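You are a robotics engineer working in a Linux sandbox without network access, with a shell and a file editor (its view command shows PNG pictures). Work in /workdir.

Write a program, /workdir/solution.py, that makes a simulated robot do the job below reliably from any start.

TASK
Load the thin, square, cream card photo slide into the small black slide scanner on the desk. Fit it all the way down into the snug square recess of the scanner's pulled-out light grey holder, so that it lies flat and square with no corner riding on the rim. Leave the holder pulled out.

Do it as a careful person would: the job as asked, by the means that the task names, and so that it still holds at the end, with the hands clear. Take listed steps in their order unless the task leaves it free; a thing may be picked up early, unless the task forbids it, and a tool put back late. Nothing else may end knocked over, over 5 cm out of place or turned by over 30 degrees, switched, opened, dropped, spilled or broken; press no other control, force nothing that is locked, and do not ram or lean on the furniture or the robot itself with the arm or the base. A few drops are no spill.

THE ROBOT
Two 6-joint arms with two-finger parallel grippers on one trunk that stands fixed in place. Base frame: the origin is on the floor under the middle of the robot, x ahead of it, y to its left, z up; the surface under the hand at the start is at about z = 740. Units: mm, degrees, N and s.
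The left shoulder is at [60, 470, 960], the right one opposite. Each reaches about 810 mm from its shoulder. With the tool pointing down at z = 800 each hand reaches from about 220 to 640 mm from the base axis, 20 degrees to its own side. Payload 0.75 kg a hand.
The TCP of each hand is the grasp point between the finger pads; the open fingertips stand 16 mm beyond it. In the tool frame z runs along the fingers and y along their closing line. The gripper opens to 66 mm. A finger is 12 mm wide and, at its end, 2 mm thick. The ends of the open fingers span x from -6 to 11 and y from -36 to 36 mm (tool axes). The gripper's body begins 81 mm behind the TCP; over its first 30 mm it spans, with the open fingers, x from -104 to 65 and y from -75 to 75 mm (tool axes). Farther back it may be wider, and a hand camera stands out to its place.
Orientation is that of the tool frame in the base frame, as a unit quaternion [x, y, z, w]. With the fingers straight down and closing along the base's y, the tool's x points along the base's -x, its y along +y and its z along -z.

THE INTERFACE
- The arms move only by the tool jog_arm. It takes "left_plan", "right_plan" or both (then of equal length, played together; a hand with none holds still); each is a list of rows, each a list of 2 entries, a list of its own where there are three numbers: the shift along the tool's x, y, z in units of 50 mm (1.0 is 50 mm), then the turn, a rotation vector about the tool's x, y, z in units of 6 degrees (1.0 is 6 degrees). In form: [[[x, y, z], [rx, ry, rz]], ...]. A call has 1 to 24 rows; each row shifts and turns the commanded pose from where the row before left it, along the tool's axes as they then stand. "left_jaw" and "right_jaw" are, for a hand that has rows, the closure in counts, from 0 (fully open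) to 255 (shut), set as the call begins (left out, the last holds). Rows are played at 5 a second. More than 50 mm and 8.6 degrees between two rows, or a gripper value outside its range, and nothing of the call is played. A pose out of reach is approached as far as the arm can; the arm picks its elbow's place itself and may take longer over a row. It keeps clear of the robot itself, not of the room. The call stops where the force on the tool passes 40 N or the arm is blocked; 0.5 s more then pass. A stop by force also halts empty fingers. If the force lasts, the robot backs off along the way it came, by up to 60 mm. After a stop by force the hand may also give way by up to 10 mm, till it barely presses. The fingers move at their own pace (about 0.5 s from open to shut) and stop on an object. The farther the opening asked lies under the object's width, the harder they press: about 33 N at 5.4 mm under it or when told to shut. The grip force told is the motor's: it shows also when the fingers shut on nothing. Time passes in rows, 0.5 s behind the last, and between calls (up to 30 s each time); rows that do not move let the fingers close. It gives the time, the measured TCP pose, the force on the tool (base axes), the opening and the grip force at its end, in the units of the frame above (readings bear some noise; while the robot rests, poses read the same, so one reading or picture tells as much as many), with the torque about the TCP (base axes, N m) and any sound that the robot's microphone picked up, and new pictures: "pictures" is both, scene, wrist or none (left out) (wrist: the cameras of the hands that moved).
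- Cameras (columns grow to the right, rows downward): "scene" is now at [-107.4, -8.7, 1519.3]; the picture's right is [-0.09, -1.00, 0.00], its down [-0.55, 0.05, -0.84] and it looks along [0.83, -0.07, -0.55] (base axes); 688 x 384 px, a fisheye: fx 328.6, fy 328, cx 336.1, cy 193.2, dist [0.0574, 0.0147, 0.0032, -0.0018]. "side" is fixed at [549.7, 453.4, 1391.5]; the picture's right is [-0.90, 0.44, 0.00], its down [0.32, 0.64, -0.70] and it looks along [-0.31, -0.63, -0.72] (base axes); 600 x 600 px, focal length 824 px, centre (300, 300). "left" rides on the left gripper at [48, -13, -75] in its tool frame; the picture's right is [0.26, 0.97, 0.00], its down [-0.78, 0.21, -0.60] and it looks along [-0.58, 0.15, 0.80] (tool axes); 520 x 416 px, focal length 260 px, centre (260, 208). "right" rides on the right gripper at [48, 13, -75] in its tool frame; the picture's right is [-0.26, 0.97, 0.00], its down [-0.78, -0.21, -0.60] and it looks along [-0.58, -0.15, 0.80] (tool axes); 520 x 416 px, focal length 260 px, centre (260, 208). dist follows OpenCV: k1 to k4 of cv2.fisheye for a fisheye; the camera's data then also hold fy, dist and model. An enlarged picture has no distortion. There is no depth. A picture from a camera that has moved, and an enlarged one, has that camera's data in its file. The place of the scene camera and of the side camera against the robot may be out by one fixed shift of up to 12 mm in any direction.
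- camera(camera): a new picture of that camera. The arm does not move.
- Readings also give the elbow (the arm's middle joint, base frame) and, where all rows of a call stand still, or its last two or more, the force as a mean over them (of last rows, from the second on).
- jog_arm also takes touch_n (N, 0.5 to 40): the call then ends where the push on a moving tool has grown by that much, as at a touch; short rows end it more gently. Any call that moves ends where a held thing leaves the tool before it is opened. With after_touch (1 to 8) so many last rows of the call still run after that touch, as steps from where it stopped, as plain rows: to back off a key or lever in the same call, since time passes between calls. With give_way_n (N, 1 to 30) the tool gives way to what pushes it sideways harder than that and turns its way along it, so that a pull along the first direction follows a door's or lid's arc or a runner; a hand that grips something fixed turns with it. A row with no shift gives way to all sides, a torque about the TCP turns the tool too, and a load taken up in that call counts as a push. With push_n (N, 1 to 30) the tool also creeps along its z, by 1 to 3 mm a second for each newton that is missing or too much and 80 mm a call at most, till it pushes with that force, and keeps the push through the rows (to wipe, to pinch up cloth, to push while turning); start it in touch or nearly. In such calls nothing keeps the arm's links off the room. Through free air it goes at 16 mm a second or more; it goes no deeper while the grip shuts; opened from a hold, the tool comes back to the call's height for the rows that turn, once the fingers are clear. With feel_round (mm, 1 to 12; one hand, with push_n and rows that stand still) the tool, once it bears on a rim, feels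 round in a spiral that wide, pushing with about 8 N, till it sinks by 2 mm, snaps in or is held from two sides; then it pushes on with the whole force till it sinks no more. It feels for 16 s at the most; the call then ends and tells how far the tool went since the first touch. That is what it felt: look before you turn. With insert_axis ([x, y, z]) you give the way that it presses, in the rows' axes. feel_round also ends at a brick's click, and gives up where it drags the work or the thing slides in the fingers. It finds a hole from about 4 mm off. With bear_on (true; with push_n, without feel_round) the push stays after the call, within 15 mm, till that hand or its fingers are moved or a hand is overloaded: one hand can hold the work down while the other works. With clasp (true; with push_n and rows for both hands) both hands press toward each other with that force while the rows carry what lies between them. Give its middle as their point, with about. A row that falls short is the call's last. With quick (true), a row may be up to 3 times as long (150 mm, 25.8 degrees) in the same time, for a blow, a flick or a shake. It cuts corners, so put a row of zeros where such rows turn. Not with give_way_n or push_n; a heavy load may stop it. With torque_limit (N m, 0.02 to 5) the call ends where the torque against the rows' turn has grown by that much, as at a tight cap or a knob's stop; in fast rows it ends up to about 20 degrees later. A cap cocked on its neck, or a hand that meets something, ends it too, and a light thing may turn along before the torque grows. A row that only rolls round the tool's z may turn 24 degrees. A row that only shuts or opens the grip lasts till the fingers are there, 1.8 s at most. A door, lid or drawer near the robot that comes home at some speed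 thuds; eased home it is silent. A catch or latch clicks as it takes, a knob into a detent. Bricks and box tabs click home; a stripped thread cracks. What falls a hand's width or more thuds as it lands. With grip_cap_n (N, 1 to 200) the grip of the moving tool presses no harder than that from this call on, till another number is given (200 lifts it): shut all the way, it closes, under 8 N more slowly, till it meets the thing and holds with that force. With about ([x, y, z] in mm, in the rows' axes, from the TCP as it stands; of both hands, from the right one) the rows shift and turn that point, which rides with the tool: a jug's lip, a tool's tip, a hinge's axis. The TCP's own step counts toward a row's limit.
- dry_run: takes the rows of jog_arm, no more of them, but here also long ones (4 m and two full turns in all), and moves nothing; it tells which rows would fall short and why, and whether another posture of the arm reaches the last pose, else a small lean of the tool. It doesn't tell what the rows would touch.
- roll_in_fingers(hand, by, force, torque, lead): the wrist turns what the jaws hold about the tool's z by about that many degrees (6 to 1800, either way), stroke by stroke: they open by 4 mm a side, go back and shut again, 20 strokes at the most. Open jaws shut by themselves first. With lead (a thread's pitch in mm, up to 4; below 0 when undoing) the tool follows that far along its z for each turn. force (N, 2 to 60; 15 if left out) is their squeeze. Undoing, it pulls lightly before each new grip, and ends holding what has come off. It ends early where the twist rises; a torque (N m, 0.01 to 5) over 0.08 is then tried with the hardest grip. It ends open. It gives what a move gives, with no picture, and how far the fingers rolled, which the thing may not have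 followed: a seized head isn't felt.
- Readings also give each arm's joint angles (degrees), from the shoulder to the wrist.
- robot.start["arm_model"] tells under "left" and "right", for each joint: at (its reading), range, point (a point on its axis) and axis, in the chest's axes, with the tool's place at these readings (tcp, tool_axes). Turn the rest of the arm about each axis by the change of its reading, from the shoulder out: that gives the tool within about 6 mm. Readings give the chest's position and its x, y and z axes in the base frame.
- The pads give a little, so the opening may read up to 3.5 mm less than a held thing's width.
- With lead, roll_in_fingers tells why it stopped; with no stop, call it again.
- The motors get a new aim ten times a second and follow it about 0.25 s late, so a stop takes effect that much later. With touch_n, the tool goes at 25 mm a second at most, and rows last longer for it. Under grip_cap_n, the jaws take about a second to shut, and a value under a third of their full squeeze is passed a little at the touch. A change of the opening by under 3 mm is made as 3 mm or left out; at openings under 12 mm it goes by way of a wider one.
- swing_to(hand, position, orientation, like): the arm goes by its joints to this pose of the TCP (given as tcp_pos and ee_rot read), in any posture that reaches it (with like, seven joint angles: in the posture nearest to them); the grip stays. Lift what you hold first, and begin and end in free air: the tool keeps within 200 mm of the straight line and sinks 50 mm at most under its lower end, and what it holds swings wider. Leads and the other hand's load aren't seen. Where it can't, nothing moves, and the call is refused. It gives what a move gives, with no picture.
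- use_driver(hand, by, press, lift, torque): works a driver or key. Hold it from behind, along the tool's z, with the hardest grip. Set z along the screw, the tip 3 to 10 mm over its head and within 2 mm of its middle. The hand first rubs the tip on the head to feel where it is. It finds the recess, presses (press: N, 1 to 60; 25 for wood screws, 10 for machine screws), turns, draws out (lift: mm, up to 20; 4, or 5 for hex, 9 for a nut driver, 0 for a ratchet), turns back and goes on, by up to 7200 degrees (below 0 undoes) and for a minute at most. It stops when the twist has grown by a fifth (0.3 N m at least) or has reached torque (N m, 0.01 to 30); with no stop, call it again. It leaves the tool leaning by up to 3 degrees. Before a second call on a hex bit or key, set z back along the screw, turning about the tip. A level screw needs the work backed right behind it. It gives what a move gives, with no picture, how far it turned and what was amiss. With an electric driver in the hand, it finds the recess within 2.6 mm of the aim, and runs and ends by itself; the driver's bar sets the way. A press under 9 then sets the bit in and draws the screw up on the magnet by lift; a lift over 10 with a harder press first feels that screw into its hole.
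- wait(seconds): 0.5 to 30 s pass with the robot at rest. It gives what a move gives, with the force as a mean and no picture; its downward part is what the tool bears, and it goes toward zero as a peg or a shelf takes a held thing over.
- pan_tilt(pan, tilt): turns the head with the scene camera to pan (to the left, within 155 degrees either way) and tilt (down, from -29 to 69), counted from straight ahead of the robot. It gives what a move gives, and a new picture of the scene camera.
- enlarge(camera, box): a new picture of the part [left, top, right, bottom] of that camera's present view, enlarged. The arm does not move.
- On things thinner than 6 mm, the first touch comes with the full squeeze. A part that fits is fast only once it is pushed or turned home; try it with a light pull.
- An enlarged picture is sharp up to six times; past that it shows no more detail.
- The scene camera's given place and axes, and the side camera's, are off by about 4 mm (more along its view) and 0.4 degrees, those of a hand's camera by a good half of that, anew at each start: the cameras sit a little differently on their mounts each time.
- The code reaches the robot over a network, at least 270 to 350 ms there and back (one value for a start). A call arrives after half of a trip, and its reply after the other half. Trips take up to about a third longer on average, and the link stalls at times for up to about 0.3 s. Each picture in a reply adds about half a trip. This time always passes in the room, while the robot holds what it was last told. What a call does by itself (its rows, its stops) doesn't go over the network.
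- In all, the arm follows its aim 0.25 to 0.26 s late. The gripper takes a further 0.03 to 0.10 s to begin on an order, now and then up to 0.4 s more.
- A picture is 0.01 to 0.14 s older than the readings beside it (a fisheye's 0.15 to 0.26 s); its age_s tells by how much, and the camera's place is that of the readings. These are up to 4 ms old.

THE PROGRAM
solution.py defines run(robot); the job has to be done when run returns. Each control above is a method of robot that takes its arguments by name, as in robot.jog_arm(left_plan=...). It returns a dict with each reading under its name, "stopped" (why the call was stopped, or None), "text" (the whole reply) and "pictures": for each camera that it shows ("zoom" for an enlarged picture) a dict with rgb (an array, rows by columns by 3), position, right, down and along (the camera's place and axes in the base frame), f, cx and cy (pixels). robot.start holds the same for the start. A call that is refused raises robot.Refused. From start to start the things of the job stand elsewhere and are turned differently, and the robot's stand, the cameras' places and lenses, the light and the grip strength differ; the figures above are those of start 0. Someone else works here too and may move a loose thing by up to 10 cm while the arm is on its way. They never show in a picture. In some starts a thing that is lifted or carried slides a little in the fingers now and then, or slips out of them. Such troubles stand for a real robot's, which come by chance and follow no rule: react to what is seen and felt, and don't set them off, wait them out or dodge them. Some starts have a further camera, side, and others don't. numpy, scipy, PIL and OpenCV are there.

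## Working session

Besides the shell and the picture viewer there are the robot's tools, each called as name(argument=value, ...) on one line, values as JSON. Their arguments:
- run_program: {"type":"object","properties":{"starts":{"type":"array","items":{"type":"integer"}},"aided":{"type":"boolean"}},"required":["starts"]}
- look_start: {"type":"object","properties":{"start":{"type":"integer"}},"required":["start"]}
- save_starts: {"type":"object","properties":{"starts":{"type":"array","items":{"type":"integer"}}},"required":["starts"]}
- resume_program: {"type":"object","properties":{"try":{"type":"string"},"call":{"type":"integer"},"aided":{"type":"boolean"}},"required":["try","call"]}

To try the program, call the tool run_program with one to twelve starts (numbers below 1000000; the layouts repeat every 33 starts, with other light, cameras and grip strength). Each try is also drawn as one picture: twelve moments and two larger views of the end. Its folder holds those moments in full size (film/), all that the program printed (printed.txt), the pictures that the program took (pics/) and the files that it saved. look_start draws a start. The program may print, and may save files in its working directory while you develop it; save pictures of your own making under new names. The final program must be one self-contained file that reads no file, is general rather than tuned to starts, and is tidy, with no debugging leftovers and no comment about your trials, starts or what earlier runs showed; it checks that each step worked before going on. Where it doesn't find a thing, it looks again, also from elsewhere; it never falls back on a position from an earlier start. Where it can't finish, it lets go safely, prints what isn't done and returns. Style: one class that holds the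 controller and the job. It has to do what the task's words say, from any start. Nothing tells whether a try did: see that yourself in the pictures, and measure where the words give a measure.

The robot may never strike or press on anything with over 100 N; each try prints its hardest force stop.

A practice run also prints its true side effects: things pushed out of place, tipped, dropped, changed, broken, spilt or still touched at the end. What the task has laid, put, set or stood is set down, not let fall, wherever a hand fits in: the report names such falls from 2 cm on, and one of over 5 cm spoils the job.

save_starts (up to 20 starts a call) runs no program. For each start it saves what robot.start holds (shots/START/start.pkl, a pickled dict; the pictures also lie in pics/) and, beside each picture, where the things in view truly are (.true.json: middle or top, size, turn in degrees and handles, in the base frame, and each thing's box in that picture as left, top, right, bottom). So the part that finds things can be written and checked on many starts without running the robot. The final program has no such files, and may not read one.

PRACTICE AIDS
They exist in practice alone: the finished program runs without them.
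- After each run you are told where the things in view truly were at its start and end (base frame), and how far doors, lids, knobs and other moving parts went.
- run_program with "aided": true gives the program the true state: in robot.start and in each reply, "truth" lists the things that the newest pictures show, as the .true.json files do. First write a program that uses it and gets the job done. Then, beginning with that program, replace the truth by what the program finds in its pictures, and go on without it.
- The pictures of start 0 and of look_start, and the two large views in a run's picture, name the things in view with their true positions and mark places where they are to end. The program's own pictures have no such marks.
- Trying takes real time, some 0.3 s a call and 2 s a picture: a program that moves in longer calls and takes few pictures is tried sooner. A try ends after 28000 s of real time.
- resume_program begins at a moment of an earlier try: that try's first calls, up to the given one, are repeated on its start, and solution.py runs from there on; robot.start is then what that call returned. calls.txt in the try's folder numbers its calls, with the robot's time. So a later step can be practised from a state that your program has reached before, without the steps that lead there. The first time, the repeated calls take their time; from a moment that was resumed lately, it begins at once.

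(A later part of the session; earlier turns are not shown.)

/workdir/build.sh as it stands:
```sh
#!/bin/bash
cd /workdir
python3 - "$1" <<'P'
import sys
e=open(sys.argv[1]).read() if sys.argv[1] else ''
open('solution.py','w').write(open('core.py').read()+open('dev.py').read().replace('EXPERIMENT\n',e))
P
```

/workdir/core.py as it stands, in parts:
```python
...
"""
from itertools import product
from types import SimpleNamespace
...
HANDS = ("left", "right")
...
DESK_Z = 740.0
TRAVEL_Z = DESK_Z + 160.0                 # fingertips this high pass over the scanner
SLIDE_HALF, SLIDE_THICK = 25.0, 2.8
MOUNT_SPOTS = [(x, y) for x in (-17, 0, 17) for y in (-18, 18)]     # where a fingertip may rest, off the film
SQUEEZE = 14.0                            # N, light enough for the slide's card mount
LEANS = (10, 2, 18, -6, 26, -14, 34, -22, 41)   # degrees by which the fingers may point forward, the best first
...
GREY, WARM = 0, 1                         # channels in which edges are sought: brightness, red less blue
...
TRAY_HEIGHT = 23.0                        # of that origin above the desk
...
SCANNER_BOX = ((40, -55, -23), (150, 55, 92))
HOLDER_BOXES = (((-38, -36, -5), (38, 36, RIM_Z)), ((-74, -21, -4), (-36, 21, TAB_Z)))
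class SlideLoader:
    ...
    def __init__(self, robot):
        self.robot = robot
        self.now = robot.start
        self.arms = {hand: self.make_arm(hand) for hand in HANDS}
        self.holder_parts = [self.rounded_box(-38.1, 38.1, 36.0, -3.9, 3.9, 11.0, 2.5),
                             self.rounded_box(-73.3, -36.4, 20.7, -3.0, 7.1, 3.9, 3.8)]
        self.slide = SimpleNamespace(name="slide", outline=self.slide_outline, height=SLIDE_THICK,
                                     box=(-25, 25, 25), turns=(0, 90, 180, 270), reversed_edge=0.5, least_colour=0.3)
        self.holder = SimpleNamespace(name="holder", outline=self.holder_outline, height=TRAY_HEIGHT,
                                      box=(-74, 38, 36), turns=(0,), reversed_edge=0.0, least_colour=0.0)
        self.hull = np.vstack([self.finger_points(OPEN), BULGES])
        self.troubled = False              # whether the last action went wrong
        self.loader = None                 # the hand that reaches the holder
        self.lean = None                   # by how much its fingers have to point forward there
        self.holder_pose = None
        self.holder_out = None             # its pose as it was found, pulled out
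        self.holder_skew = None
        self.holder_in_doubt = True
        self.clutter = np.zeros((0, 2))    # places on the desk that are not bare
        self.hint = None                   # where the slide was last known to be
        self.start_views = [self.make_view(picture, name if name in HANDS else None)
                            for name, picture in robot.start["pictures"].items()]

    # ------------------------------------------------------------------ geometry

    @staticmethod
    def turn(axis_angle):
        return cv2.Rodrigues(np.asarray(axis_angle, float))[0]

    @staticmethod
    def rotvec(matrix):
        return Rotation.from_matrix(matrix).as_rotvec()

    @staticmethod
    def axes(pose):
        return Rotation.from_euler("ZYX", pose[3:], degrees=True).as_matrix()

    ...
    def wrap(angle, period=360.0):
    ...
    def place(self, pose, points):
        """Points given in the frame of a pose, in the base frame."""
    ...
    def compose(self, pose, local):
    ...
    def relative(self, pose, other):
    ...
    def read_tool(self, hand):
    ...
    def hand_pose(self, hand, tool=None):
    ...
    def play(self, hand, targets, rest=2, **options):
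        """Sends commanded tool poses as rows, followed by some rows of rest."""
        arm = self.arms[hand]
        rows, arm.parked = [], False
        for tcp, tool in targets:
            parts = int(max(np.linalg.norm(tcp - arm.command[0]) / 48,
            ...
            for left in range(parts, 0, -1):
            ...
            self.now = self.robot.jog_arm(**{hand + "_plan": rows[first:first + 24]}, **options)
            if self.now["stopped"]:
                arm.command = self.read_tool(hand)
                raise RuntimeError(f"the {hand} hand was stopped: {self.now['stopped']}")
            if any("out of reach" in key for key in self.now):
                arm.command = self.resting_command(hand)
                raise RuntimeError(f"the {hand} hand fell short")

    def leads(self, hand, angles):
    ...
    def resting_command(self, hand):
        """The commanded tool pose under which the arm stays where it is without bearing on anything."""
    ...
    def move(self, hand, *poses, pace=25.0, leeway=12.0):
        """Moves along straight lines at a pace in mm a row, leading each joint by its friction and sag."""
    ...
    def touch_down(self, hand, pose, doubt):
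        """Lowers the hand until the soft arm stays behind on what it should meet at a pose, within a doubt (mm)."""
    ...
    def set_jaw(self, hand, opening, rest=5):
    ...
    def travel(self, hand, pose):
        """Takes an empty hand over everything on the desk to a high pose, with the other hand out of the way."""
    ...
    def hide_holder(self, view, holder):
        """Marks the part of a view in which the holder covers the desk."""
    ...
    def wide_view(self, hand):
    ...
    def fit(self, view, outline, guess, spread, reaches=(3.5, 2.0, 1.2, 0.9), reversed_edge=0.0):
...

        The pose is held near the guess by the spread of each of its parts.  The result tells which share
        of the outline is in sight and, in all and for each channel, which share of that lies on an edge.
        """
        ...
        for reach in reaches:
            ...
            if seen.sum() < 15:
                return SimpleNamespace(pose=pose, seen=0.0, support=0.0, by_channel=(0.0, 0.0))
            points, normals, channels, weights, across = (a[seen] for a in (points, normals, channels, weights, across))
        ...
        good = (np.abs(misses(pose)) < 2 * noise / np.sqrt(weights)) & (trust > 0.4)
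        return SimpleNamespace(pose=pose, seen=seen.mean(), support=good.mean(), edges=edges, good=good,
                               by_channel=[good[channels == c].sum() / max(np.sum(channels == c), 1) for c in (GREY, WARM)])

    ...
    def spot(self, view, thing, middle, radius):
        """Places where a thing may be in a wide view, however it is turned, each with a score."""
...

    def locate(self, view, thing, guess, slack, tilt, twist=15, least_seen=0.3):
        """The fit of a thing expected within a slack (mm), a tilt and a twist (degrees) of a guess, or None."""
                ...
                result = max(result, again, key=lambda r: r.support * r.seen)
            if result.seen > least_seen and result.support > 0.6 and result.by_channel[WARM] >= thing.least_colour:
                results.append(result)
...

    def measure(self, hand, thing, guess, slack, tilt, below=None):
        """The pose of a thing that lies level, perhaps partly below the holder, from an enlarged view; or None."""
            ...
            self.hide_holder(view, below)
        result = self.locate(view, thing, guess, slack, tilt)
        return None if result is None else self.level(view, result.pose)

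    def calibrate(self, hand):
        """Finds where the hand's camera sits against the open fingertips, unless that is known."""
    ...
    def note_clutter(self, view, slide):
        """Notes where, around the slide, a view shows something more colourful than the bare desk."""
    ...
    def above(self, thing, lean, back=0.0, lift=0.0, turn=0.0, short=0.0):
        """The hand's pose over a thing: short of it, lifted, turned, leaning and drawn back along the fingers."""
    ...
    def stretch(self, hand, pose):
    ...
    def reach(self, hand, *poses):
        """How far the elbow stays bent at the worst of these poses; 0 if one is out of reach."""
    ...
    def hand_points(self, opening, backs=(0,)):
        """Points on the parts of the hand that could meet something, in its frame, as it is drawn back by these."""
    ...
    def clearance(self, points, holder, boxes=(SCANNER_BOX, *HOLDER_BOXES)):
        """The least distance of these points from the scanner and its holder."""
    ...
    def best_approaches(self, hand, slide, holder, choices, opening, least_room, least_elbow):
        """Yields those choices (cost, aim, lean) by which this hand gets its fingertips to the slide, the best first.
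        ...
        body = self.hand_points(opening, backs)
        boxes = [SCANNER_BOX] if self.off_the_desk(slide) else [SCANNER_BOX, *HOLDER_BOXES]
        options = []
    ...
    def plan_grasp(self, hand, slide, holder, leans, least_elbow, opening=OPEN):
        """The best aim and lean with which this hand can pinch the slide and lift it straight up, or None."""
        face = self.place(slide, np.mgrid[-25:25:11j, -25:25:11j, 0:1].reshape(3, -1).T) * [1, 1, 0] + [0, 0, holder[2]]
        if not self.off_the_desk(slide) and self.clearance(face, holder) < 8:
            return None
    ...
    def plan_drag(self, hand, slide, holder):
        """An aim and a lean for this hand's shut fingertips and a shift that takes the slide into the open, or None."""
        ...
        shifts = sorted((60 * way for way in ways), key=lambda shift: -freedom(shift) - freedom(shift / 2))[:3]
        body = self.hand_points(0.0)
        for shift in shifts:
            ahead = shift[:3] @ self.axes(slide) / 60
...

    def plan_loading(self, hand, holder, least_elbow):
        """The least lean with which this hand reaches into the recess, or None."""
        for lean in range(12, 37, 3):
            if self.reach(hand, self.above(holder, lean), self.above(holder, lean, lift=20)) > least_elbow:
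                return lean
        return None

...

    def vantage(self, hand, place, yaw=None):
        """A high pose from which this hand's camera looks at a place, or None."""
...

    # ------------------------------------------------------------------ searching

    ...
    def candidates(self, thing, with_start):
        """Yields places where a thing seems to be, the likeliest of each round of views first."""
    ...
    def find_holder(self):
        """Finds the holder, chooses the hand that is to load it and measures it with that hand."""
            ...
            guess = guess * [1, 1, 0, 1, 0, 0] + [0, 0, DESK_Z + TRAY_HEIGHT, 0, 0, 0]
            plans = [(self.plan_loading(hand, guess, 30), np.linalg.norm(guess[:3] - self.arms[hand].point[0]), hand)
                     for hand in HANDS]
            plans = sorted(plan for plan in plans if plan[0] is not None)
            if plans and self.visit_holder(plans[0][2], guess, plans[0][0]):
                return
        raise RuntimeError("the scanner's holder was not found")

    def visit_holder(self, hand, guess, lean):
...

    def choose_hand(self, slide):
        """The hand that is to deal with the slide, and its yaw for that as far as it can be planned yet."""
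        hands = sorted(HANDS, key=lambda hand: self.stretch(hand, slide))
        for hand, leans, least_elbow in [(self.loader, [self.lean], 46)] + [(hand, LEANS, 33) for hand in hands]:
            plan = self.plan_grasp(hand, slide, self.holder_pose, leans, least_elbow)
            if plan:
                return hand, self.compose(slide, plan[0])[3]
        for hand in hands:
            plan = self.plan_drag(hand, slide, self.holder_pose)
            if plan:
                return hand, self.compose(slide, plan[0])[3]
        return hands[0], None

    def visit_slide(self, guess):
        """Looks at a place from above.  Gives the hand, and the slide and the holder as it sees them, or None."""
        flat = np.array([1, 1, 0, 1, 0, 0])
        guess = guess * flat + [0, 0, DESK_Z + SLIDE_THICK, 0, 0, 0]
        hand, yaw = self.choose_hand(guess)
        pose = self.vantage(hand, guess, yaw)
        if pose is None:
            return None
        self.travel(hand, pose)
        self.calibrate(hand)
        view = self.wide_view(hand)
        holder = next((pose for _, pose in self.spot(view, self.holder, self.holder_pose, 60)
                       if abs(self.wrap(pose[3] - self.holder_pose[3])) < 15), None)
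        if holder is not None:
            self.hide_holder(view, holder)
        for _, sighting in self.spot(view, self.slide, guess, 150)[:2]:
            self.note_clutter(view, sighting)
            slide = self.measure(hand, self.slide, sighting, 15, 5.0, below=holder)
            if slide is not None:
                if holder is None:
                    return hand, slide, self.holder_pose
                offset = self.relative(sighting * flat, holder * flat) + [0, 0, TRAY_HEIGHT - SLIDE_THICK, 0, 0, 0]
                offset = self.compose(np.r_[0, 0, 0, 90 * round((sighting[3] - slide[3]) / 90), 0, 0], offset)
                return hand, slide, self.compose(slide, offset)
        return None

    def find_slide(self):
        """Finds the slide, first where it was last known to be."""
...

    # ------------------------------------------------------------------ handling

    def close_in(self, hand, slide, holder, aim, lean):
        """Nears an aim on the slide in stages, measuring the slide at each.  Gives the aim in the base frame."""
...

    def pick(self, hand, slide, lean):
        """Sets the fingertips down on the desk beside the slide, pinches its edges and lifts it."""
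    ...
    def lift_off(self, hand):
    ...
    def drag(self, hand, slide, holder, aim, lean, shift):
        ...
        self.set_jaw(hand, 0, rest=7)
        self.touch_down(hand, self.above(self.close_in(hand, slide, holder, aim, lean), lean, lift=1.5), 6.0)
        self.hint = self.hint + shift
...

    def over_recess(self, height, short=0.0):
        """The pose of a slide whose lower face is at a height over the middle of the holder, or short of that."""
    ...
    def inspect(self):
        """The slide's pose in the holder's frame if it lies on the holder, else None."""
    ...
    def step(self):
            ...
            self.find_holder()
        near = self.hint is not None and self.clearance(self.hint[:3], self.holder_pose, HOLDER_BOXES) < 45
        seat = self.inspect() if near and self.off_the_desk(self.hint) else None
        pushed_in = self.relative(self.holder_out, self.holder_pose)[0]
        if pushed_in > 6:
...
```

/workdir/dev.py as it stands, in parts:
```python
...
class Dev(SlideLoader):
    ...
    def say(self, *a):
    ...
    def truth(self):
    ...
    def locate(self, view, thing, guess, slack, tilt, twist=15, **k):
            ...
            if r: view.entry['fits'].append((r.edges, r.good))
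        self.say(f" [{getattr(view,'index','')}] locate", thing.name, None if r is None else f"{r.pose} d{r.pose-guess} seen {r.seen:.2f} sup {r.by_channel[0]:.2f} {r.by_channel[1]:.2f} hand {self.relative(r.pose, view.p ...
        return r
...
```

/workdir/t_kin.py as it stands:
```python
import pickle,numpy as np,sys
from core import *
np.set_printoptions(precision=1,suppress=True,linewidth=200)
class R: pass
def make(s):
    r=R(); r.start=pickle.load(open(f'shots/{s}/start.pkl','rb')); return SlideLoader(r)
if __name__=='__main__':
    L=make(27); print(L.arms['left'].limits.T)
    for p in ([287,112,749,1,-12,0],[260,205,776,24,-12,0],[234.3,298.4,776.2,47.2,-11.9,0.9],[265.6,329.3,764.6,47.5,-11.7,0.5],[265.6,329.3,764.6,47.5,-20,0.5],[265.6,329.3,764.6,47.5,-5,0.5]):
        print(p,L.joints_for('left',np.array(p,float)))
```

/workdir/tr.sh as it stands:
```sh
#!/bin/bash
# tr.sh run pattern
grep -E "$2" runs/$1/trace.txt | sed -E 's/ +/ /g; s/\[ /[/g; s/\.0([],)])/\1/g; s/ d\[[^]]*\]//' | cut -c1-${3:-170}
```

```bash
cd /workdir && python3 - <<'P'
s=open('core.py').read()
def sub(old,new):
    global s
    assert s.count(old)==1,old
    s=s.replace(old,new)
sub('''            if self.now["stopped"]:
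                arm.command = self.read_tool(hand)
                raise RuntimeError(f"the {hand} hand was stopped: {self.now['stopped']}")
            if any("out of reach" in key for key in self.now):
                arm.command = self.resting_command(hand)
                raise RuntimeError(f"the {hand} hand fell short")
''','''            trouble = self.now["stopped"] or next((key for key in self.now if "out of reach" in key), None)
            if trouble:
                arm.command = self.resting_command(hand)
                raise RuntimeError(trouble)
''')
sub('''        for lean in range(12, 37, 3):
            if self.reach(hand, self.above(holder, lean), self.above(holder, lean, lift=20)) > least_elbow:
                return lean
''','''        for margin, lean in product((12, 0), (*range(12, 37, 3), 9, 6)):
            pose = self.above(holder, lean)
            if self.reach(hand, pose, pose + [-margin, 0, 20, 0, 0, 0]) > least_elbow:
                return lean
''')
sub('''"""The least lean with which this hand reaches into the recess, or None."""''','''"""The best lean with which this hand reaches into the recess, or None."""''')
sub('''            plans = [(self.plan_loading(hand, guess, 30), np.linalg.norm(guess[:3] - self.arms[hand].point[0]), hand)
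                     for hand in HANDS]
            plans = sorted(plan for plan in plans if plan[0] is not None)
            if plans and self.visit_holder(plans[0][2], guess, plans[0][0]):
                return
''','''            hand = min(HANDS, key=lambda hand: self.stretch(hand, guess))
            lean = self.plan_loading(hand, guess, 30)
            if lean and self.visit_holder(hand, guess, lean):
                return
''')
open('core.py','w').write(s)
P
cat > exp.py <<'E'
    def work(self):
        self.find_holder()
        for k, (opening, lean, roll, press, pace, way) in enumerate([
                (0, 10, 0, 4, 4, (-1, 0)), (0, 10, 0, 4, 4, (1, 0)), (0, 10, 0, 4, 4, (0, -1)), (0, 10, 0, 10, 4, (0, 1)), (0, 0, 0, 4, 4, (-1, 0)), (0, 25, 0, 4, 4, (1, 0)),
                (0, 25, 0, 4, 4, (-1, 0)), (0, 10, 0, 4, 12, (1, 0)), (30, 10, 0, 4, 4, (0, -1)), (30, 25, 0, 4, 4, (0, 1)), (30, 0, 0, 4, 4, (-1, 0)), (0, 10, 0, 4, 1.5, (1, 0)),
                (0, -15, 0, 4, 4, (0, -1)), (0, 10, 15, 4, 4, (0, 1))]):
            for _ in range(3):
                try:
                    hand, slide, holder = self.find_slide(); self.hint = slide
                    aim = self.close_in(hand, slide, holder, np.array([0, 0, 0, -slide[3], 0, 0]), 10); break
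                except RuntimeError as e: self.say('TROUBLE', e)
            self.set_jaw(hand, opening, rest=12)
            pose = self.above(aim, lean, lift=1.5) + [0, 0, 0, 0, 0, roll]
            self.move(hand, pose + [0, 0, 12, 0, 0, 0], pace=10.0)
            self.touch_down(hand, pose, 6.0)
            a, t0 = self.hand_pose(hand), self.truth()
            self.move(hand, a - [0, 0, press, 0, 0, 0], pace=4.0, leeway=25)
            self.move(hand, a + [20 * way[0], 20 * way[1], -press, 0, 0, 0], pace=pace, leeway=25)
            b, t1, f = self.hand_pose(hand), self.truth(), self.now.get(hand + '_mean force')
            self.lift_off(hand)
            self.say('RESULT', opening, lean, roll, press, pace, 'hand', (b - a)[:3], 'slide', np.subtract(t1[0], t0[0])[:2], t1[1] - t0[1], f)
E
./build.sh exp.py
```

```text
(no output)
```

run_program(starts=[3,20], aided=true)

```text
start 3: the program ran to its end; ended at 446 s after 249 calls; force stops 0; side effects: none; picture: runs/024_start3/film.png
truly, at the start (base frame, mm): beach slide middle [323.0, -167.0, 741.0], turned -166.0 degrees; slide scanner holder well top [480.0, 100.0, 762.0], turned -90.0 degrees; slide scanner holder middle [462.0, 100.0, 764.0], slid to 85.0 (shut 0.0, open 85.0); slide scanner power button middle [570.0, 130.0, 851.0], slid to -0.0 (shut 0.0, open 3.0); slide scanner scan button middle [570.0, 70.0, 851.0], slid to -0.0 (shut 0.0, open 3.0); slide scanner middle [575.0, 100.0, 795.0], turned -90.0 degrees; wireless memory key middle [253.0, 300.0, 747.0], turned -90.0 degrees; slide scanner cord middle [711.0, 191.0, 784.0]
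truly, at the end (base frame, mm): beach slide middle [380.0, -103.0, 741.0], turned -164.0 degrees; slide scanner holder well top [480.0, 100.0, 762.0], turned -90.0 degrees; slide scanner holder middle [462.0, 100.0, 764.0], slid to 85.0 (shut 0.0, open 85.0); slide scanner scan button middle [570.0, 70.0, 851.0], slid to -0.0 (shut 0.0, open 3.0); wireless memory key middle [253.0, 300.0, 747.0], turned -90.0 degrees; slide scanner middle [575.0, 100.0, 795.0], turned -90.0 degrees; slide scanner power button middle [570.0, 130.0, 851.0], slid to -0.0 (shut 0.0, open 3.0); slide scanner cord middle [711.0, 191.0, 784.0]
truly, parts that move: slide scanner holder slides from 0 (shut) to 85 (open) mm: 85 at the start, 85 to 85 on the way, 85 at the end; slide scanner power button slides from 0 (shut) to 3 (open) mm: -0 at the start, -0 to -0 on the way, -0 at the end; slide scanner scan button slides from 0 (shut) to 3 (open) mm: -0 at the start, -0 to -0 on the way, -0 at the end

start 20: the program ran to its end; ended at 269 s after 153 calls; force stops 0; side effects: none; picture: runs/024_start20/film.png
truly, at the start (base frame, mm): beach slide middle [291.0, -119.0, 741.0], turned 92.0 degrees; slide scanner holder well top [430.0, 100.0, 762.0], turned -90.0 degrees; slide scanner power button middle [520.0, 130.0, 851.0], slid to -0.0 (shut 0.0, open 3.0); slide scanner scan button middle [520.0, 70.0, 851.0], slid to -0.0 (shut 0.0, open 3.0); slide scanner holder middle [412.0, 100.0, 764.0], slid to 85.0 (shut 0.0, open 85.0); slide scanner middle [525.0, 100.0, 795.0], turned -90.0 degrees; wireless memory key middle [380.0, 333.0, 747.0], turned -90.0 degrees; slide scanner cord middle [661.0, 191.0, 784.0]
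truly, at the end (base frame, mm): beach slide middle [296.0, -94.0, 741.0], turned 92.0 degrees; slide scanner holder well top [430.0, 100.0, 762.0], turned -90.0 degrees; slide scanner holder middle [412.0, 100.0, 764.0], slid to 85.0 (shut 0.0, open 85.0); slide scanner scan button middle [520.0, 70.0, 851.0], slid to -0.0 (shut 0.0, open 3.0); slide scanner middle [525.0, 100.0, 795.0], turned -90.0 degrees; slide scanner power button middle [520.0, 130.0, 851.0], slid to -0.0 (shut 0.0, open 3.0)
truly, parts that move: slide scanner power button slides from 0 (shut) to 3 (open) mm: -0 at the start, -0 to -0 on the way, -0 at the end; slide scanner scan button slides from 0 (shut) to 3 (open) mm: -0 at the start, -0 to -0 on the way, -0 at the end; slide scanner holder slides from 0 (shut) to 85 (open) mm: 85 at the start, 85 to 85 on the way, 85 at the end
e "solution.py", line 1174, in move
    super().move(hand, *poses, **k)
    ~~~~~~~~~~~~^^^^^^^^^^^^^^^^^^^
  File "solution.py", line 244, in move
    raise RuntimeError(f"the {hand} hand cannot reach {np.round(pose)}")
RuntimeError: the left hand cannot reach [ 291. -100.  761.   -0.  -10.    0.]
```

```bash
cd /workdir && for s in 3 20; do ./tr.sh 024_start$s 'RESULT|TROUBLE'; done
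```

```text
 48.0 RESULT 0 10 0 4 4 hand [-14.9 2. 0.4] slide [-12. 3.] 1.0 [9.87, 10.07, -2.88]
 78.3 RESULT 0 10 0 4 4 hand [19.5 3.6 -0. ] slide [18. 4.] 0.0 [-10.85, -9.7, 10.75]
 108.1 RESULT 0 10 0 4 4 hand [3.5 -14.5 0.6] slide [3. -11.] -1.0 [7.97, 12.34, -3]
 138.6 RESULT 0 10 0 10 4 hand [7.8 21. -0. ] slide [8. 21.] 0.0 [-7.12, -15.85, 19.28]
 169.2 RESULT 0 0 0 4 4 hand [-17.6 0.3 0.2] slide [-11. 1.] 0.0 [11.23, 10.46, -3.71]
 200.0 RESULT 0 25 0 4 4 hand [20.6 3.9 0.1] slide [19. 4.] 0.0 [-8.98, -9.06, 10.66]
 231.3 RESULT 0 25 0 4 4 hand [-16.4 0.9 0.5] slide [-12. 2.] 1.0 [7.83, 11.47, -5.04]
 260.8 RESULT 0 10 0 4 12 hand [18.5 3.7 -0.1] slide [17. 4.] 0.0 [-11.06, -10.15, 9.07]
 291.0 RESULT 30 10 0 4 4 hand [1.5 -17.1 0.5] slide [2. -12.] 0.0 [7.89, 11.07, -6.45]
 321.9 RESULT 30 25 0 4 4 hand [3.5 21.3 -0.2] slide [4. 20.] 0.0 [-6.13, -13.66, 10.06]
 352.8 RESULT 30 0 0 4 4 hand [-15.9 0.9 0.5] slide [-13. 1.] -1.0 [12.52, 11.26, -3.51]
 383.9 RESULT 0 10 0 4 1.5 hand [19.3 3.1 -0.1] slide [19. 3.] 0.0 [-10.92, -9.98, 8.19]
 415.0 RESULT 0 -15 0 4 4 hand [1.9 -16.7 0.2] slide [2. -14.] 0.0 [13.51, 13.7, -2.81]
 445.6 RESULT 0 10 15 4 4 hand [3.2 21.2 -0.1] slide [4. 21.] 0.0 [-9.05, -12.23, 9.47]
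 46.4 RESULT 0 10 0 4 4 hand [-16. 2.4 0.2] slide [-13. 3.] 0.0 [7.88, 10.68, -2.84]
 75.6 RESULT 0 10 0 4 4 hand [19.5 4.1 0.3] slide [18. 4.] 1.0 [-8.02, -9.99, 8.59]
 83.3 TROUBLE the left hand cannot reach [275. -118. 840. 0. -10. 0.]
 114.0 RESULT 0 10 0 4 4 hand [0.6 -15.8 -0.2] slide [1. -11.] -1.0 [5.45, 13.44, -4.15]
 143.3 RESULT 0 10 0 10 4 hand [6.9 23.3 0.1] slide [7. 23.] 0.0 [-5.12, -15.88, 17.51]
 174.8 RESULT 0 0 0 4 4 hand [-15.4 2.1 0.2] slide [-12. 2.] 0.0 [9.38, 11.83, -2.89]
 209.5 RESULT 0 25 0 4 4 hand [17.3 -3.4 0.4] slide [14. -3.] 0.0 [-10.42, 30.37, 7.06]
 215.1 TROUBLE the left hand cannot reach [289. -106. 841. 0. -10. 0.]
 246.3 RESULT 0 25 0 4 4 hand [-17.9 2.1 0.3] slide [-14. 3.] 0.0 [5.45, 10.45, -5.82]
```

```bash
cd /workdir && ./tr.sh 023_start16 'TROUBLE|DRAG|locate slide|spot (slide|holder) (left|right)|swing' 150 | sed -E 's/ hand \[.*//' | awk '$1>134 && $1<215' | grep -v '990. 0. 0. 0' | head -50
```

```text
 141.6 swing r [343. -51.7 900. 45.9 -8. 0. ] 
 141.6 [25] spot holder right ['0.79 [431.4 45.3 765.6 2.2]', '0.36 [396.4 42.7 764.5 -172.5]']
 141.6 [25] spot slide right ['0.23 [388.3 22.9 744.8 -43.6]']
 141.6 [26] locate slide [388.9 23.7 743.3 136.7 -0.3 0.7] seen 0.37 sup 1.00 1.00
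 141.6 DRAG right [-17. 18. 0. -96.7 0. 0. ] 18 [-30. -52. 0. 0. 0. 0.]
 149.1 [27] locate slide [393.5 20.9 741.1 136.1 0.3 -0.4] seen 0.49 sup 1.00 1.00
 151.7 [28] locate slide None
 151.7 TROUBLE RuntimeError('the slide is no longer where it was') ['step', 'fetch', 'drag', 'drag', 'close_in'] ([386, 30, 741], -46, 0, [740, 743])
 165.1 swing r [388.6 -1.4 900. 80. -8. 0. ] 
 165.1 [29] spot holder right ['0.87 [433.1 45.8 765.1 2.4]']
 165.1 [29] spot slide right []
 178.0 swing r [387.7 -16.9 900. 80. -16. -0. ] 
 178.0 [30] spot holder right ['0.87 [431.9 46. 765.7 2.7]']
 178.0 [30] spot slide right []
 182.8 swing l [300. 120. 940. 0. 22. 0.] 
 182.8 [31] spot slide left []
 185.8 swing l [300. 280. 940. 0. 22. 0.] 
 185.8 [32] spot slide left []
 188.6 swing l [300. 440. 940. 0. 22. 0.] 
 188.6 [33] spot slide left []
 194.1 swing r [300. -20. 940. 0. 22. 0.] 
 194.1 [34] spot slide right ['0.33 [390.4 34. 748.8 137.7]']
 203.4 swing l [370.3 44. 900. -26.4 -8. 0. ] 
 203.4 [35] spot holder left ['0.70 [431. 40.5 764. -0.7]']
 203.4 [35] spot slide left []
 208.1 swing r [300. -180. 940. 0. 22. 0.] 
 208.1 [36] spot slide right []
 210.8 swing r [300. -340. 940. 0. 22. 0.] 
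 210.8 [37] spot slide right []
```

```bash
cd /workdir && python3 - <<'P'
s=open('core.py').read()
def sub(old,new):
    global s
    assert s.count(old)==1,old
    s=s.replace(old,new)
def between(a,b,new):
    global s
    i=s.index(a); j=s.index(b,i); s=s[:i]+new+s[j:]
sub('from itertools import product','from itertools import chain, product')
sub('''MOUNT_SPOTS = [(x, y) for x in (-17, 0, 17) for y in (-18, 18)]     # where a fingertip may rest, off the film
''','''MOUNT_SPOTS = [(x, y) for x in (-19, -11, 0, 11, 19) for y in (-19, -15, 0, 15, 19)    # off the film
               if abs(x) > 17 or y]
''')
# colour test only where colour is in sight
sub('''                return SimpleNamespace(pose=pose, seen=0.0, support=0.0, by_channel=(0.0, 0.0))''','''                return SimpleNamespace(pose=pose, seen=0.0, support=0.0, colour=0.0)''')
sub('''        return SimpleNamespace(pose=pose, seen=seen.mean(), support=good.mean(), edges=edges, good=good,
                               by_channel=[good[channels == c].sum() / max(np.sum(channels == c), 1) for c in (GREY, WARM)])''',
'''        colour = good[channels == WARM].mean() if np.sum(channels == WARM) > 7 else 1.0
        return SimpleNamespace(pose=pose, seen=seen.mean(), support=good.mean(), colour=colour, edges=edges, good=good)''')
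sub('''        of the outline is in sight and, in all and for each channel, which share of that lies on an edge.''','''        of the outline is in sight, which share of that lies on an edge, and the same for its coloured edges.''')
sub('result.by_channel[WARM] >= thing.least_colour','result.colour > 0.3')
sub(', least_colour=0.3)',')'); sub(', least_colour=0.0)',')')
sub('twist=15, least_seen=0.3):','twist=15, least_seen=0.22):')
sub('''    def measure(self, hand, thing, guess, slack, tilt, below=None):''','''    def measure(self, hand, thing, guess, slack, tilt, twist=15, below=None):''')
sub('''        result = self.locate(view, thing, guess, slack, tilt)
        return None if''','''        result = self.locate(view, thing, guess, slack, tilt, twist)
        return None if''')
between('''        body = self.hand_points(0.0)
        for shift in shifts:''','    def plan_loading','''        # The aim puts the lowest edge of the leaning fingertips on a spot of the mount.
        choices = [(abs(lean - LEANS[0]) / 8 + max(abs(x), abs(y)) / 1.2 + min(abs(x), abs(y)) / 8,
                    self.compose(np.array([x, y, 0, yaw - slide[3], 0, 0]), np.r_[4.0 * np.sign(lean), np.zeros(5)]), lean)
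                   for x, y in MOUNT_SPOTS for yaw in (0, 40, -40, 80, -80) for lean in LEANS]
        body = self.hand_points(0.0)
        for (aim, lean), shift in product(self.best_approaches(hand, slide, holder, choices, 0.0, 3, 24), shifts):
            path = self.above(self.compose(slide, aim), lean) + np.outer([0, 0.3, 0.6, 1], shift)
            room = [self.clearance(self.place(pose, body), holder) for pose in path]
            if min(room) > min(room[0] - 1, 15) and self.reach(hand, *path[1:]) > 24:
                return aim, lean, shift
        return None

''')
between('    def vantage(','    # ------------------------------------------------------------------ searching','''    def vantage(self, hand, place, yaw, lean):
        """A high pose from which this hand's camera looks at a place, if it can be with this yaw and lean; or None."""
        out = place[:2] - self.arms[hand].point[0][:2]
        heading = np.degrees(np.arctan2(out[1], out[0]))
        lean = np.interp(place[0], [190, 240], [-24, max(lean, 8)])       # keeps the plate out of the way
        for yaw, lean in product((yaw, heading / 2, heading), (lean, lean + 8, 16, 24, 32, 40)):
            pose = self.above(np.r_[place[:2], DESK_Z, yaw, 0, 0], lean, (TRAVEL_Z - DESK_Z) / np.cos(np.radians(lean)))
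            if self.reach(hand, pose) > 36:
                return pose
        return None

''')
between('    def choose_hand(','    # ------------------------------------------------------------------ handling','''    def choose_hand(self, slide):
        """The hand that is to deal with the slide, and its yaw and lean for that as far as they can be planned yet."""
        hands = sorted(HANDS, key=lambda hand: self.stretch(hand, slide))
        ways = [(self.loader, [self.lean], 46)] + [(hand, LEANS, 33) for hand in hands]
        for hand, plan in chain(((hand, self.plan_grasp(hand, slide, self.holder_pose, *way)) for hand, *way in ways),
                                ((hand, self.plan_drag(hand, slide, self.holder_pose)) for hand in hands)):
            if plan:
                return hand, self.compose(slide, plan[0])[3], plan[1]
        return hands[0], 0.0, 8.0

    def visit_slide(self, guess):
        """Looks at a place from above.  Gives the hand, and the slide and the holder as it sees them, or None."""
        guess = guess * [1, 1, 0, 1, 0, 0] + [0, 0, DESK_Z + SLIDE_THICK, 0, 0, 0]
        hand, yaw, lean = self.choose_hand(guess)
        pose = self.vantage(hand, guess, yaw, lean)
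        if pose is None:
            return None
        self.travel(hand, pose)
        self.calibrate(hand)
        view = self.wide_view(hand)
        holder = next((pose for _, pose in self.spot(view, self.holder, self.holder_pose, 60)
                       if abs(self.wrap(pose[3] - self.holder_pose[3])) < 15), None)
        searches = []
        if holder is not None:
            self.hide_holder(view, holder)
            below = self.compose(holder * [1, 1, 1, 1, 0, 0], np.array([-25, 0, SLIDE_THICK - TRAY_HEIGHT, 0, 0, 0]))
            searches.append((below, 60, 5.0, 45))
        for search in [(pose, 15, 5.0) for _, pose in self.spot(view, self.slide, guess, 150)[:2]] + searches:
            self.note_clutter(view, search[0])
            slide = self.measure(hand, self.slide, *search, below=holder)
            if slide is not None:
                return hand, slide, self.holder_pose if holder is None else self.beside(view, holder, slide)
        return None

    def beside(self, view, holder, slide):
        """The holder's pose from a view, put right for the hand's skew as now known and for the slide's height."""
        in_hand = (np.array([view.position, holder[:3]]) - view.pose[:3]) @ self.axes(view.pose)
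        camera, middle = self.place(self.hand_pose(view.hand), in_hand)
        drop = slide[2] - SLIDE_THICK + TRAY_HEIGHT - camera[2]
        return np.r_[camera + (middle - camera) * drop / (middle[2] - camera[2]), holder[3], 0, 0]

    def find_slide(self):
        """Looks for the slide where it was last known to be, then all over the desk, then under the holder."""
        hints = [] if self.hint is None else [self.hint]
        below = [self.compose(self.holder_pose, np.array([x, y, 0, 0, 0, 0.0])) for x, y in ((-5, -28), (-5, 28), (-55, 0))]
        for guess in chain(hints, self.candidates(self.slide, with_start=not hints), below):
            seen = self.visit_slide(guess)
            if seen:
                return seen
        raise RuntimeError("the slide was not found")

''')
between('    def close_in(','    def pick(','''    def close_in(self, hand, slide, holder, aim, lean, backs=(95, 45, 16)):
        """Nears an aim on the slide in stages, measuring the slide at each.  Gives the aim in the base frame."""
        beside = self.relative(slide, holder)
        high = self.above(self.compose(slide, aim), lean, 100)
        high[2] = self.hand_pose(hand)[2]
        way = [high] if self.reach(hand, high) > 25 else []
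        for back in backs:
            self.move(hand, *way, self.above(self.compose(slide, aim), lean, back, -SLIDE_THICK), pace=min(25.0, back / 2))
            self.calibrate(hand)
            doubts = (20, 3.0) if back == backs[0] else (12, 1.5)
            way, seen = [], self.measure(hand, self.slide, slide, *doubts, below=self.compose(slide, beside))
            if seen is not None:
                self.hint = slide = seen + [0, 0, 0, 90 * round((slide[3] - seen[3]) / 90), 0, 0]
            elif back == backs[0] or self.now[hand + "_grip_width"] > SLIDE_HALF:     # shut fingers may hide it
                raise RuntimeError("the slide is no longer where it was")
        return self.compose(slide, aim)

''')
between('''        self.touch_down(hand, self.above(self.close_in(hand, slide, holder, aim, lean), lean, lift=1.5), 6.0)''','    def over_recess','''        spot = self.close_in(hand, slide, holder, aim, lean, backs=(100, 55))
        self.move(hand, self.above(spot, lean, back=10), pace=10.0)
        self.touch_down(hand, self.above(spot, lean, lift=1.5), 6.0)
        pressed = self.hand_pose(hand) - [0, 0, 7, 0, 0, 0]
        self.hint = self.hint + shift
        self.move(hand, pressed, pressed + shift, pace=4.0, leeway=25.0)
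        self.lift_off(hand)

''')
open('core.py','w').write(s)
d=open('dev.py').read()
d=d.replace("sup {r.by_channel[0]:.2f} {r.by_channel[1]:.2f}","sup {r.support:.2f} {r.colour:.2f}")
open('dev.py','w').write(d)
P
python3 t_plan.py; ./build.sh
```

```text
[418.   -3.  742.8  84. ]
   left None (array([405.9, -12.4,   0. ]), 18, array([-30., -52.])) 0.0 2.5
   right None (array([405.9, -12.4,   0. ]), 10, array([-30., -52.])) 0.0 1.8
[422.   93.  742.8 -98. ]
   left None (array([412.7, 106. ,   0. ]), 10, array([-30.,  52.])) 0.0 1.7
   right None (array([410.2,  97.7,  40. ]), 34, array([-56.4,  20.5])) 0.0 1.9
[435.   15.  742.8  46. ]
   left None (array([425.8,   1.3,  -0. ]), 18, array([-30., -52.])) 0.0 1.9
   right None (array([438.8,   0.6,  80. ]), 26, array([-30., -52.])) 0.0 1.8
[480.   10.  742.8  20. ]
   left None None 0.0 2.5
   right None (array([488.2,  -1.5,  40. ]), 34, array([-10.4, -59.1])) 0.0 2.1
[495.   95.  742.8  10. ]
   left None (array([495.5, 107.2, -40. ]), 41, array([-30.,  52.])) 0.0 2.4
   right None None 0.0 1.5
[400.   50.  742.8  10. ]
   left None (array([390.6,  62.9,   0. ]), 10, array([-60.,   0.])) 0.0 1.8
   right None (array([385.3,  46.7,   0. ]), 34, array([-60.,   0.])) 0.0 2.3
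[187.   89.  742.8 -91. ]
   left None (array([198. ,  88.7,   0. ]), -22, array([60.,  0.])) 0.0 1.8
   right None (array([201.7,  69.7,   0. ]), -14, array([ 56.4, -20.5])) 0.0 2.1
[228.   45.  742.8  89. ]
   left (-1, -6) (array([247. ,  44.7,   0. ]), 2, array([60.,  0.])) 0.1 2.0
   right (-1, -6) (array([247. ,  44.7,   0. ]), 2, array([60.,  0.])) 0.2 1.9
[ 680.  -100.   742.8   30. ]
   left None None 0.1 1.6
   right None (array([666. , -89.9,  40. ]), 41, array([-46. , -38.6])) 0.1 2.6
[570.  -30.  742.8  30. ]
   left None None 0.0 1.8
   right None (array([571. , -45.9,  40. ]), 41, array([-10.4, -59.1])) 0.0 2.0
[ 343.  -118.   742.8   30. ]
   left (-60, 26) (array([ 338.6, -107.6,  -40. ]), 26, array([-30.,  52.])) 0.2 1.9
   right (30, 10) (array([ 354.5, -131. ,    0. ]), 10, array([ 30., -52.])) 0.3 2.0
```

```bash
cd /workdir && python3 - <<'P'
s=open('core.py').read()
def sub(old,new):
    global s
    assert s.count(old)==1,old
    s=s.replace(old,new)
sub('''    @staticmethod
    def off_the_desk(slide):
        return slide[2] > DESK_Z + 17
''','''    def at_holder(self, slide):
        """Whether the slide is up at the holder rather than on the desk."""
        return slide[2] > DESK_Z + 17 and self.clearance(slide[:3], self.holder_pose, HOLDER_BOXES) < 45
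''')
sub('[SCANNER_BOX] if self.off_the_desk(slide) else','[SCANNER_BOX] if self.at_holder(slide) else')
sub('if not self.off_the_desk(slide) and','if not self.at_holder(slide) and')
sub('''        near = self.hint is not None and self.clearance(self.hint[:3], self.holder_pose, HOLDER_BOXES) < 45
        seat = self.inspect() if near and self.off_the_desk(self.hint) else None
''','''        seat = self.inspect() if self.hint is not None and self.at_holder(self.hint) else None
''')
sub('''        self.hint = slide
        plan = self.plan_grasp(hand, slide, holder, [self.lean], 38)''','''        self.hint = slide
        if self.at_holder(slide):
            return None
        plan = self.plan_grasp(hand, slide, holder, [self.lean], 38)''')
open('core.py','w').write(s)
P
./build.sh
```

```text
(no output)
```

run_program(starts=[5,14,17,27,16,29], aided=true)

```text
start 5: the program ran to its end; ended at 1359 s after 822 calls; force stops 1, the hardest at 40 N; side effects: none; picture: runs/025_start5/film.png
truly, at the start (base frame, mm): beach slide middle [413.0, -6.0, 741.0], turned -97.0 degrees; slide scanner holder well top [480.0, 50.0, 762.0], turned -90.0 degrees; slide scanner scan button middle [570.0, 20.0, 851.0], slid to -0.0 (shut 0.0, open 3.0); slide scanner power button middle [570.0, 80.0, 851.0], slid to -0.0 (shut 0.0, open 3.0); slide scanner holder middle [462.0, 50.0, 764.0], slid to 85.0 (shut 0.0, open 85.0); slide scanner middle [575.0, 50.0, 795.0], turned -90.0 degrees; wireless memory key middle [500.0, 250.0, 747.0], turned -90.0 degrees
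truly, at the end (base frame, mm): beach slide middle [458.0, 61.0, 741.0], turned -89.0 degrees; slide scanner holder well top [480.0, 50.0, 762.0], turned -90.0 degrees; wireless memory key middle [500.0, 250.0, 747.0], turned -90.0 degrees; slide scanner power button middle [570.0, 80.0, 851.0], slid to -0.0 (shut 0.0, open 3.0); slide scanner holder middle [462.0, 50.0, 764.0], slid to 85.0 (shut 0.0, open 85.0); slide scanner scan button middle [570.0, 20.0, 851.0], slid to -0.0 (shut 0.0, open 3.0); slide scanner middle [575.0, 50.0, 795.0], turned -90.0 degrees
truly, parts that move: slide scanner scan button slides from 0 (shut) to 3 (open) mm: -0 at the start, -0 to -0 on the way, -0 at the end; slide scanner power button slides from 0 (shut) to 3 (open) mm: -0 at the start, -0 to -0 on the way, -0 at the end; slide scanner holder slides from 0 (shut) to 85 (open) mm: 85 at the start, 85 to 85 on the way, 85 at the end
Trouble: stopped in row 9 (left hand): the force on the tool passed its limit at 40 N (the readings are from after the stop); the commanded pose is now the measured one
Trouble: the slide is no longer where it was
Trouble: the fingers cannot get at the slide
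Trouble: the slide was not found
Trouble: the fingers cannot get at the slide
Trouble: the slide is no longer where it was
Trouble: the fingers cannot get at the slide
Trouble: the slide is no longer where it was
Trouble: the slide is no longer where it was
Trouble: the fingers cannot get at the slide
Trouble: the fingers cannot get at the slide
Trouble: the slide is no longer where it was
Trouble: the fingers cannot get at the slide
Not done: the slide is not seated in the pulled-out holder.

start 14: the program ran to its end; ended at 136 s after 74 calls; force stops 0; side effects: none; picture: runs/025_start14/film.png
truly, at the start (base frame, mm): beach slide middle [402.0, -23.0, 741.0], turned 131.0 degrees; slide scanner holder well top [430.0, 50.0, 762.0], turned -90.0 degrees; slide scanner scan button middle [520.0, 20.0, 851.0], slid to -0.0 (shut 0.0, open 3.0); slide scanner power button middle [520.0, 80.0, 851.0], slid to -0.0 (shut 0.0, open 3.0); slide scanner holder middle [412.0, 50.0, 764.0], slid to 85.0 (shut 0.0, open 85.0); wireless memory key middle [446.0, 250.0, 747.0], turned -90.0 degrees; slide scanner middle [525.0, 50.0, 795.0], turned -90.0 degrees; slide scanner cord middle [661.0, 141.0, 784.0]
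truly, at the end (base frame, mm): beach slide middle [430.0, 53.0, 765.0], turned 178.0 degrees; slide scanner holder well top [430.0, 52.0, 762.0], turned -91.0 degrees; wireless memory key middle [446.0, 250.0, 747.0], turned -90.0 degrees; slide scanner power button middle [520.0, 81.0, 851.0], slid to -0.0 (shut 0.0, open 3.0); slide scanner holder middle [412.0, 53.0, 764.0], slid to 85.0 (shut 0.0, open 85.0); slide scanner scan button middle [519.0, 21.0, 851.0], slid to -0.0 (shut 0.0, open 3.0); slide scanner middle [525.0, 51.0, 795.0], turned -91.0 degrees; slide scanner cord middle [660.0, 141.0, 784.0]
truly, parts that move: slide scanner scan button slides from 0 (shut) to 3 (open) mm: -0 at the start, -0 to -0 on the way, -0 at the end; slide scanner power button slides from 0 (shut) to 3 (open) mm: -0 at the start, -0 to -0 on the way, -0 at the end; slide scanner holder slides from 0 (shut) to 85 (open) mm: 85 at the start, 83.8 to 85 on the way, 85 at the end
The slide lies in the recess.

start 17: the program ran to its end; ended at 101 s after 58 calls; force stops 0; side effects: none; picture: runs/025_start17/film.png
truly, at the start (base frame, mm): beach slide middle [256.0, 57.0, 741.0], turned 118.0 degrees; slide scanner holder well top [269.0, 339.0, 762.0], turned -45.0 degrees; slide scanner power button middle [311.0, 424.0, 851.0], slid to -0.0 (shut 0.0, open 3.0); slide scanner scan button middle [354.0, 382.0, 851.0], slid to -0.0 (shut 0.0, open 3.0); slide scanner middle [336.0, 407.0, 795.0], turned -45.0 degrees; slide scanner holder middle [256.0, 327.0, 764.0], slid to 85.0 (shut 0.0, open 85.0); slide scanner cord middle [367.0, 567.0, 784.0]; slide scanner plug middle [368.0, 651.0, 753.0], turned -45.0 degrees
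truly, at the end (base frame, mm): beach slide middle [269.0, 338.0, 765.0], turned 136.0 degrees; slide scanner holder well top [269.0, 338.0, 762.0], turned -45.0 degrees; slide scanner scan button middle [354.0, 381.0, 851.0], slid to -0.0 (shut 0.0, open 3.0); slide scanner power button middle [311.0, 424.0, 851.0], slid to -0.0 (shut 0.0, open 3.0); slide scanner middle [336.0, 406.0, 795.0], turned -45.0 degrees; slide scanner holder middle [256.0, 326.0, 764.0], slid to 85.0 (shut 0.0, open 85.0); slide scanner cord middle [367.0, 567.0, 784.0]
truly, parts that move: slide scanner power button slides from 0 (shut) to 3 (open) mm: -0 at the start, -0 to -0 on the way, -0 at the end; slide scanner scan button slides from 0 (shut) to 3 (open) mm: -0 at the start, -0 to -0 on the way, -0 at the end; slide scanner holder slides from 0 (shut) to 85 (open) mm: 85 at the start, 84.6 to 85 on the way, 85 at the end
The slide lies in the recess.

start 27: the program ran to its end; ended at 77 s after 45 calls; force stops 0; side effects: none; picture: runs/025_start27/film.png
truly, at the start (base frame, mm): beach slide middle [229.0, 51.0, 741.0], turned -91.0 degrees; slide scanner holder well top [269.0, 339.0, 762.0], turned -45.0 degrees; slide scanner power button middle [311.0, 424.0, 851.0], slid to -0.0 (shut 0.0, open 3.0); slide scanner scan button middle [354.0, 382.0, 851.0], slid to -0.0 (shut 0.0, open 3.0); slide scanner middle [336.0, 407.0, 795.0], turned -45.0 degrees; slide scanner cord middle [367.0, 567.0, 784.0]; slide scanner holder middle [256.0, 327.0, 764.0], slid to 85.0 (shut 0.0, open 85.0); slide scanner plug middle [368.0, 651.0, 753.0], turned -45.0 degrees
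truly, at the end (base frame, mm): beach slide middle [269.0, 339.0, 765.0], turned -45.0 degrees; slide scanner holder well top [269.0, 339.0, 762.0], turned -45.0 degrees; slide scanner scan button middle [353.0, 382.0, 851.0], slid to -0.0 (shut 0.0, open 3.0); slide scanner power button middle [311.0, 424.0, 851.0], slid to -0.0 (shut 0.0, open 3.0); slide scanner middle [336.0, 407.0, 795.0], turned -45.0 degrees; slide scanner holder middle [256.0, 326.0, 764.0], slid to 85.0 (shut 0.0, open 85.0); slide scanner cord middle [367.0, 567.0, 784.0]; slide scanner plug middle [368.0, 651.0, 753.0], turned -45.0 degrees
truly, parts that move: slide scanner power button slides from 0 (shut) to 3 (open) mm: -0 at the start, -0 to -0 on the way, -0 at the end; slide scanner scan button slides from 0 (shut) to 3 (open) mm: -0 at the start, -0 to -0 on the way, -0 at the end; slide scanner holder slides from 0 (shut) to 85 (open) mm: 85 at the start, 84.6 to 85 on the way, 85 at the end
Trouble: the slide is no longer where it was
The slide lies in the recess.

start 16: the program ran to its end; ended at 122 s after 70 calls; force stops 0; side effects: none; picture: runs/025_start16/film.png
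truly, at the start (base frame, mm): beach slide middle [355.0, -39.0, 741.0], turned -55.0 degrees; slide scanner holder well top [430.0, 50.0, 762.0], turned -90.0 degrees; slide scanner power button middle [520.0, 80.0, 851.0], slid to -0.0 (shut 0.0, open 3.0); slide scanner scan button middle [520.0, 20.0, 851.0], slid to -0.0 (shut 0.0, open 3.0); slide scanner holder middle [412.0, 50.0, 764.0], slid to 85.0 (shut 0.0, open 85.0); wireless memory key middle [380.0, 327.0, 747.0], turned -90.0 degrees; slide scanner middle [525.0, 50.0, 795.0], turned -90.0 degrees; slide scanner cord middle [661.0, 142.0, 784.0]; slide scanner plug middle [720.0, 200.0, 753.0], turned -90.0 degrees
truly, at the end (base frame, mm): beach slide middle [430.0, 53.0, 765.0], turned -1.0 degrees; slide scanner holder well top [429.0, 52.0, 762.0], turned -91.0 degrees; wireless memory key middle [380.0, 327.0, 747.0], turned -90.0 degrees; slide scanner power button middle [520.0, 81.0, 851.0], slid to -0.0 (shut 0.0, open 3.0); slide scanner holder middle [411.0, 53.0, 764.0], slid to 85.0 (shut 0.0, open 85.0); slide scanner middle [524.0, 51.0, 795.0], turned -91.0 degrees; slide scanner scan button middle [519.0, 21.0, 851.0], slid to -0.0 (shut 0.0, open 3.0); slide scanner cord middle [660.0, 141.0, 784.0]
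truly, parts that move: slide scanner power button slides from 0 (shut) to 3 (open) mm: -0 at the start, -0 to -0 on the way, -0 at the end; slide scanner scan button slides from 0 (shut) to 3 (open) mm: -0 at the start, -0 to -0 on the way, -0 at the end; slide scanner holder slides from 0 (shut) to 85 (open) mm: 85 at the start, 85 to 85 on the way, 85 at the end
Trouble: the slide is no longer where it was
The slide lies in the recess.

start 29: the program ran to its end; ended at 223 s after 121 calls; force stops 0; side effects: none; picture: runs/025_start29/film.png
truly, at the start (base frame, mm): beach slide middle [384.0, -10.0, 741.0], turned -34.0 degrees; slide scanner holder well top [530.0, 50.0, 762.0], turned -90.0 degrees; wireless memory key middle [414.0, 250.0, 747.0], turned -90.0 degrees; slide scanner holder middle [512.0, 50.0, 764.0], slid to 85.0 (shut 0.0, open 85.0); slide scanner scan button middle [620.0, 20.0, 851.0], slid to -0.0 (shut 0.0, open 3.0); slide scanner power button middle [620.0, 80.0, 851.0], slid to -0.0 (shut 0.0, open 3.0); slide scanner middle [625.0, 50.0, 795.0], turned -90.0 degrees
truly, at the end (base frame, mm): beach slide middle [530.0, 51.0, 765.0], turned 0.0 degrees; slide scanner holder well top [530.0, 51.0, 762.0], turned -90.0 degrees; wireless memory key middle [414.0, 250.0, 747.0], turned -90.0 degrees; slide scanner power button middle [620.0, 80.0, 851.0], slid to -0.0 (shut 0.0, open 3.0); slide scanner holder middle [512.0, 51.0, 764.0], slid to 85.0 (shut 0.0, open 85.0)
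truly, parts that move: slide scanner holder slides from 0 (shut) to 85 (open) mm: 85 at the start, 83.9 to 85 on the way, 85 at the end; slide scanner scan button slides from 0 (shut) to 3 (open) mm: -0 at the start, -0 to -0 on the way, -0 at the end; slide scanner power button slides from 0 (shut) to 3 (open) mm: -0 at the start, -0 to -0 on the way, -0 at the end
Trouble: stopped in row 7 (left hand): the held thing left the tool; the commanded pose is now the measured one
Trouble: stopped in row 10 (left hand): the held thing left the tool; the commanded pose is now the measured one
Trouble: the slide is no longer where it was
The slide lies in the recess.
```

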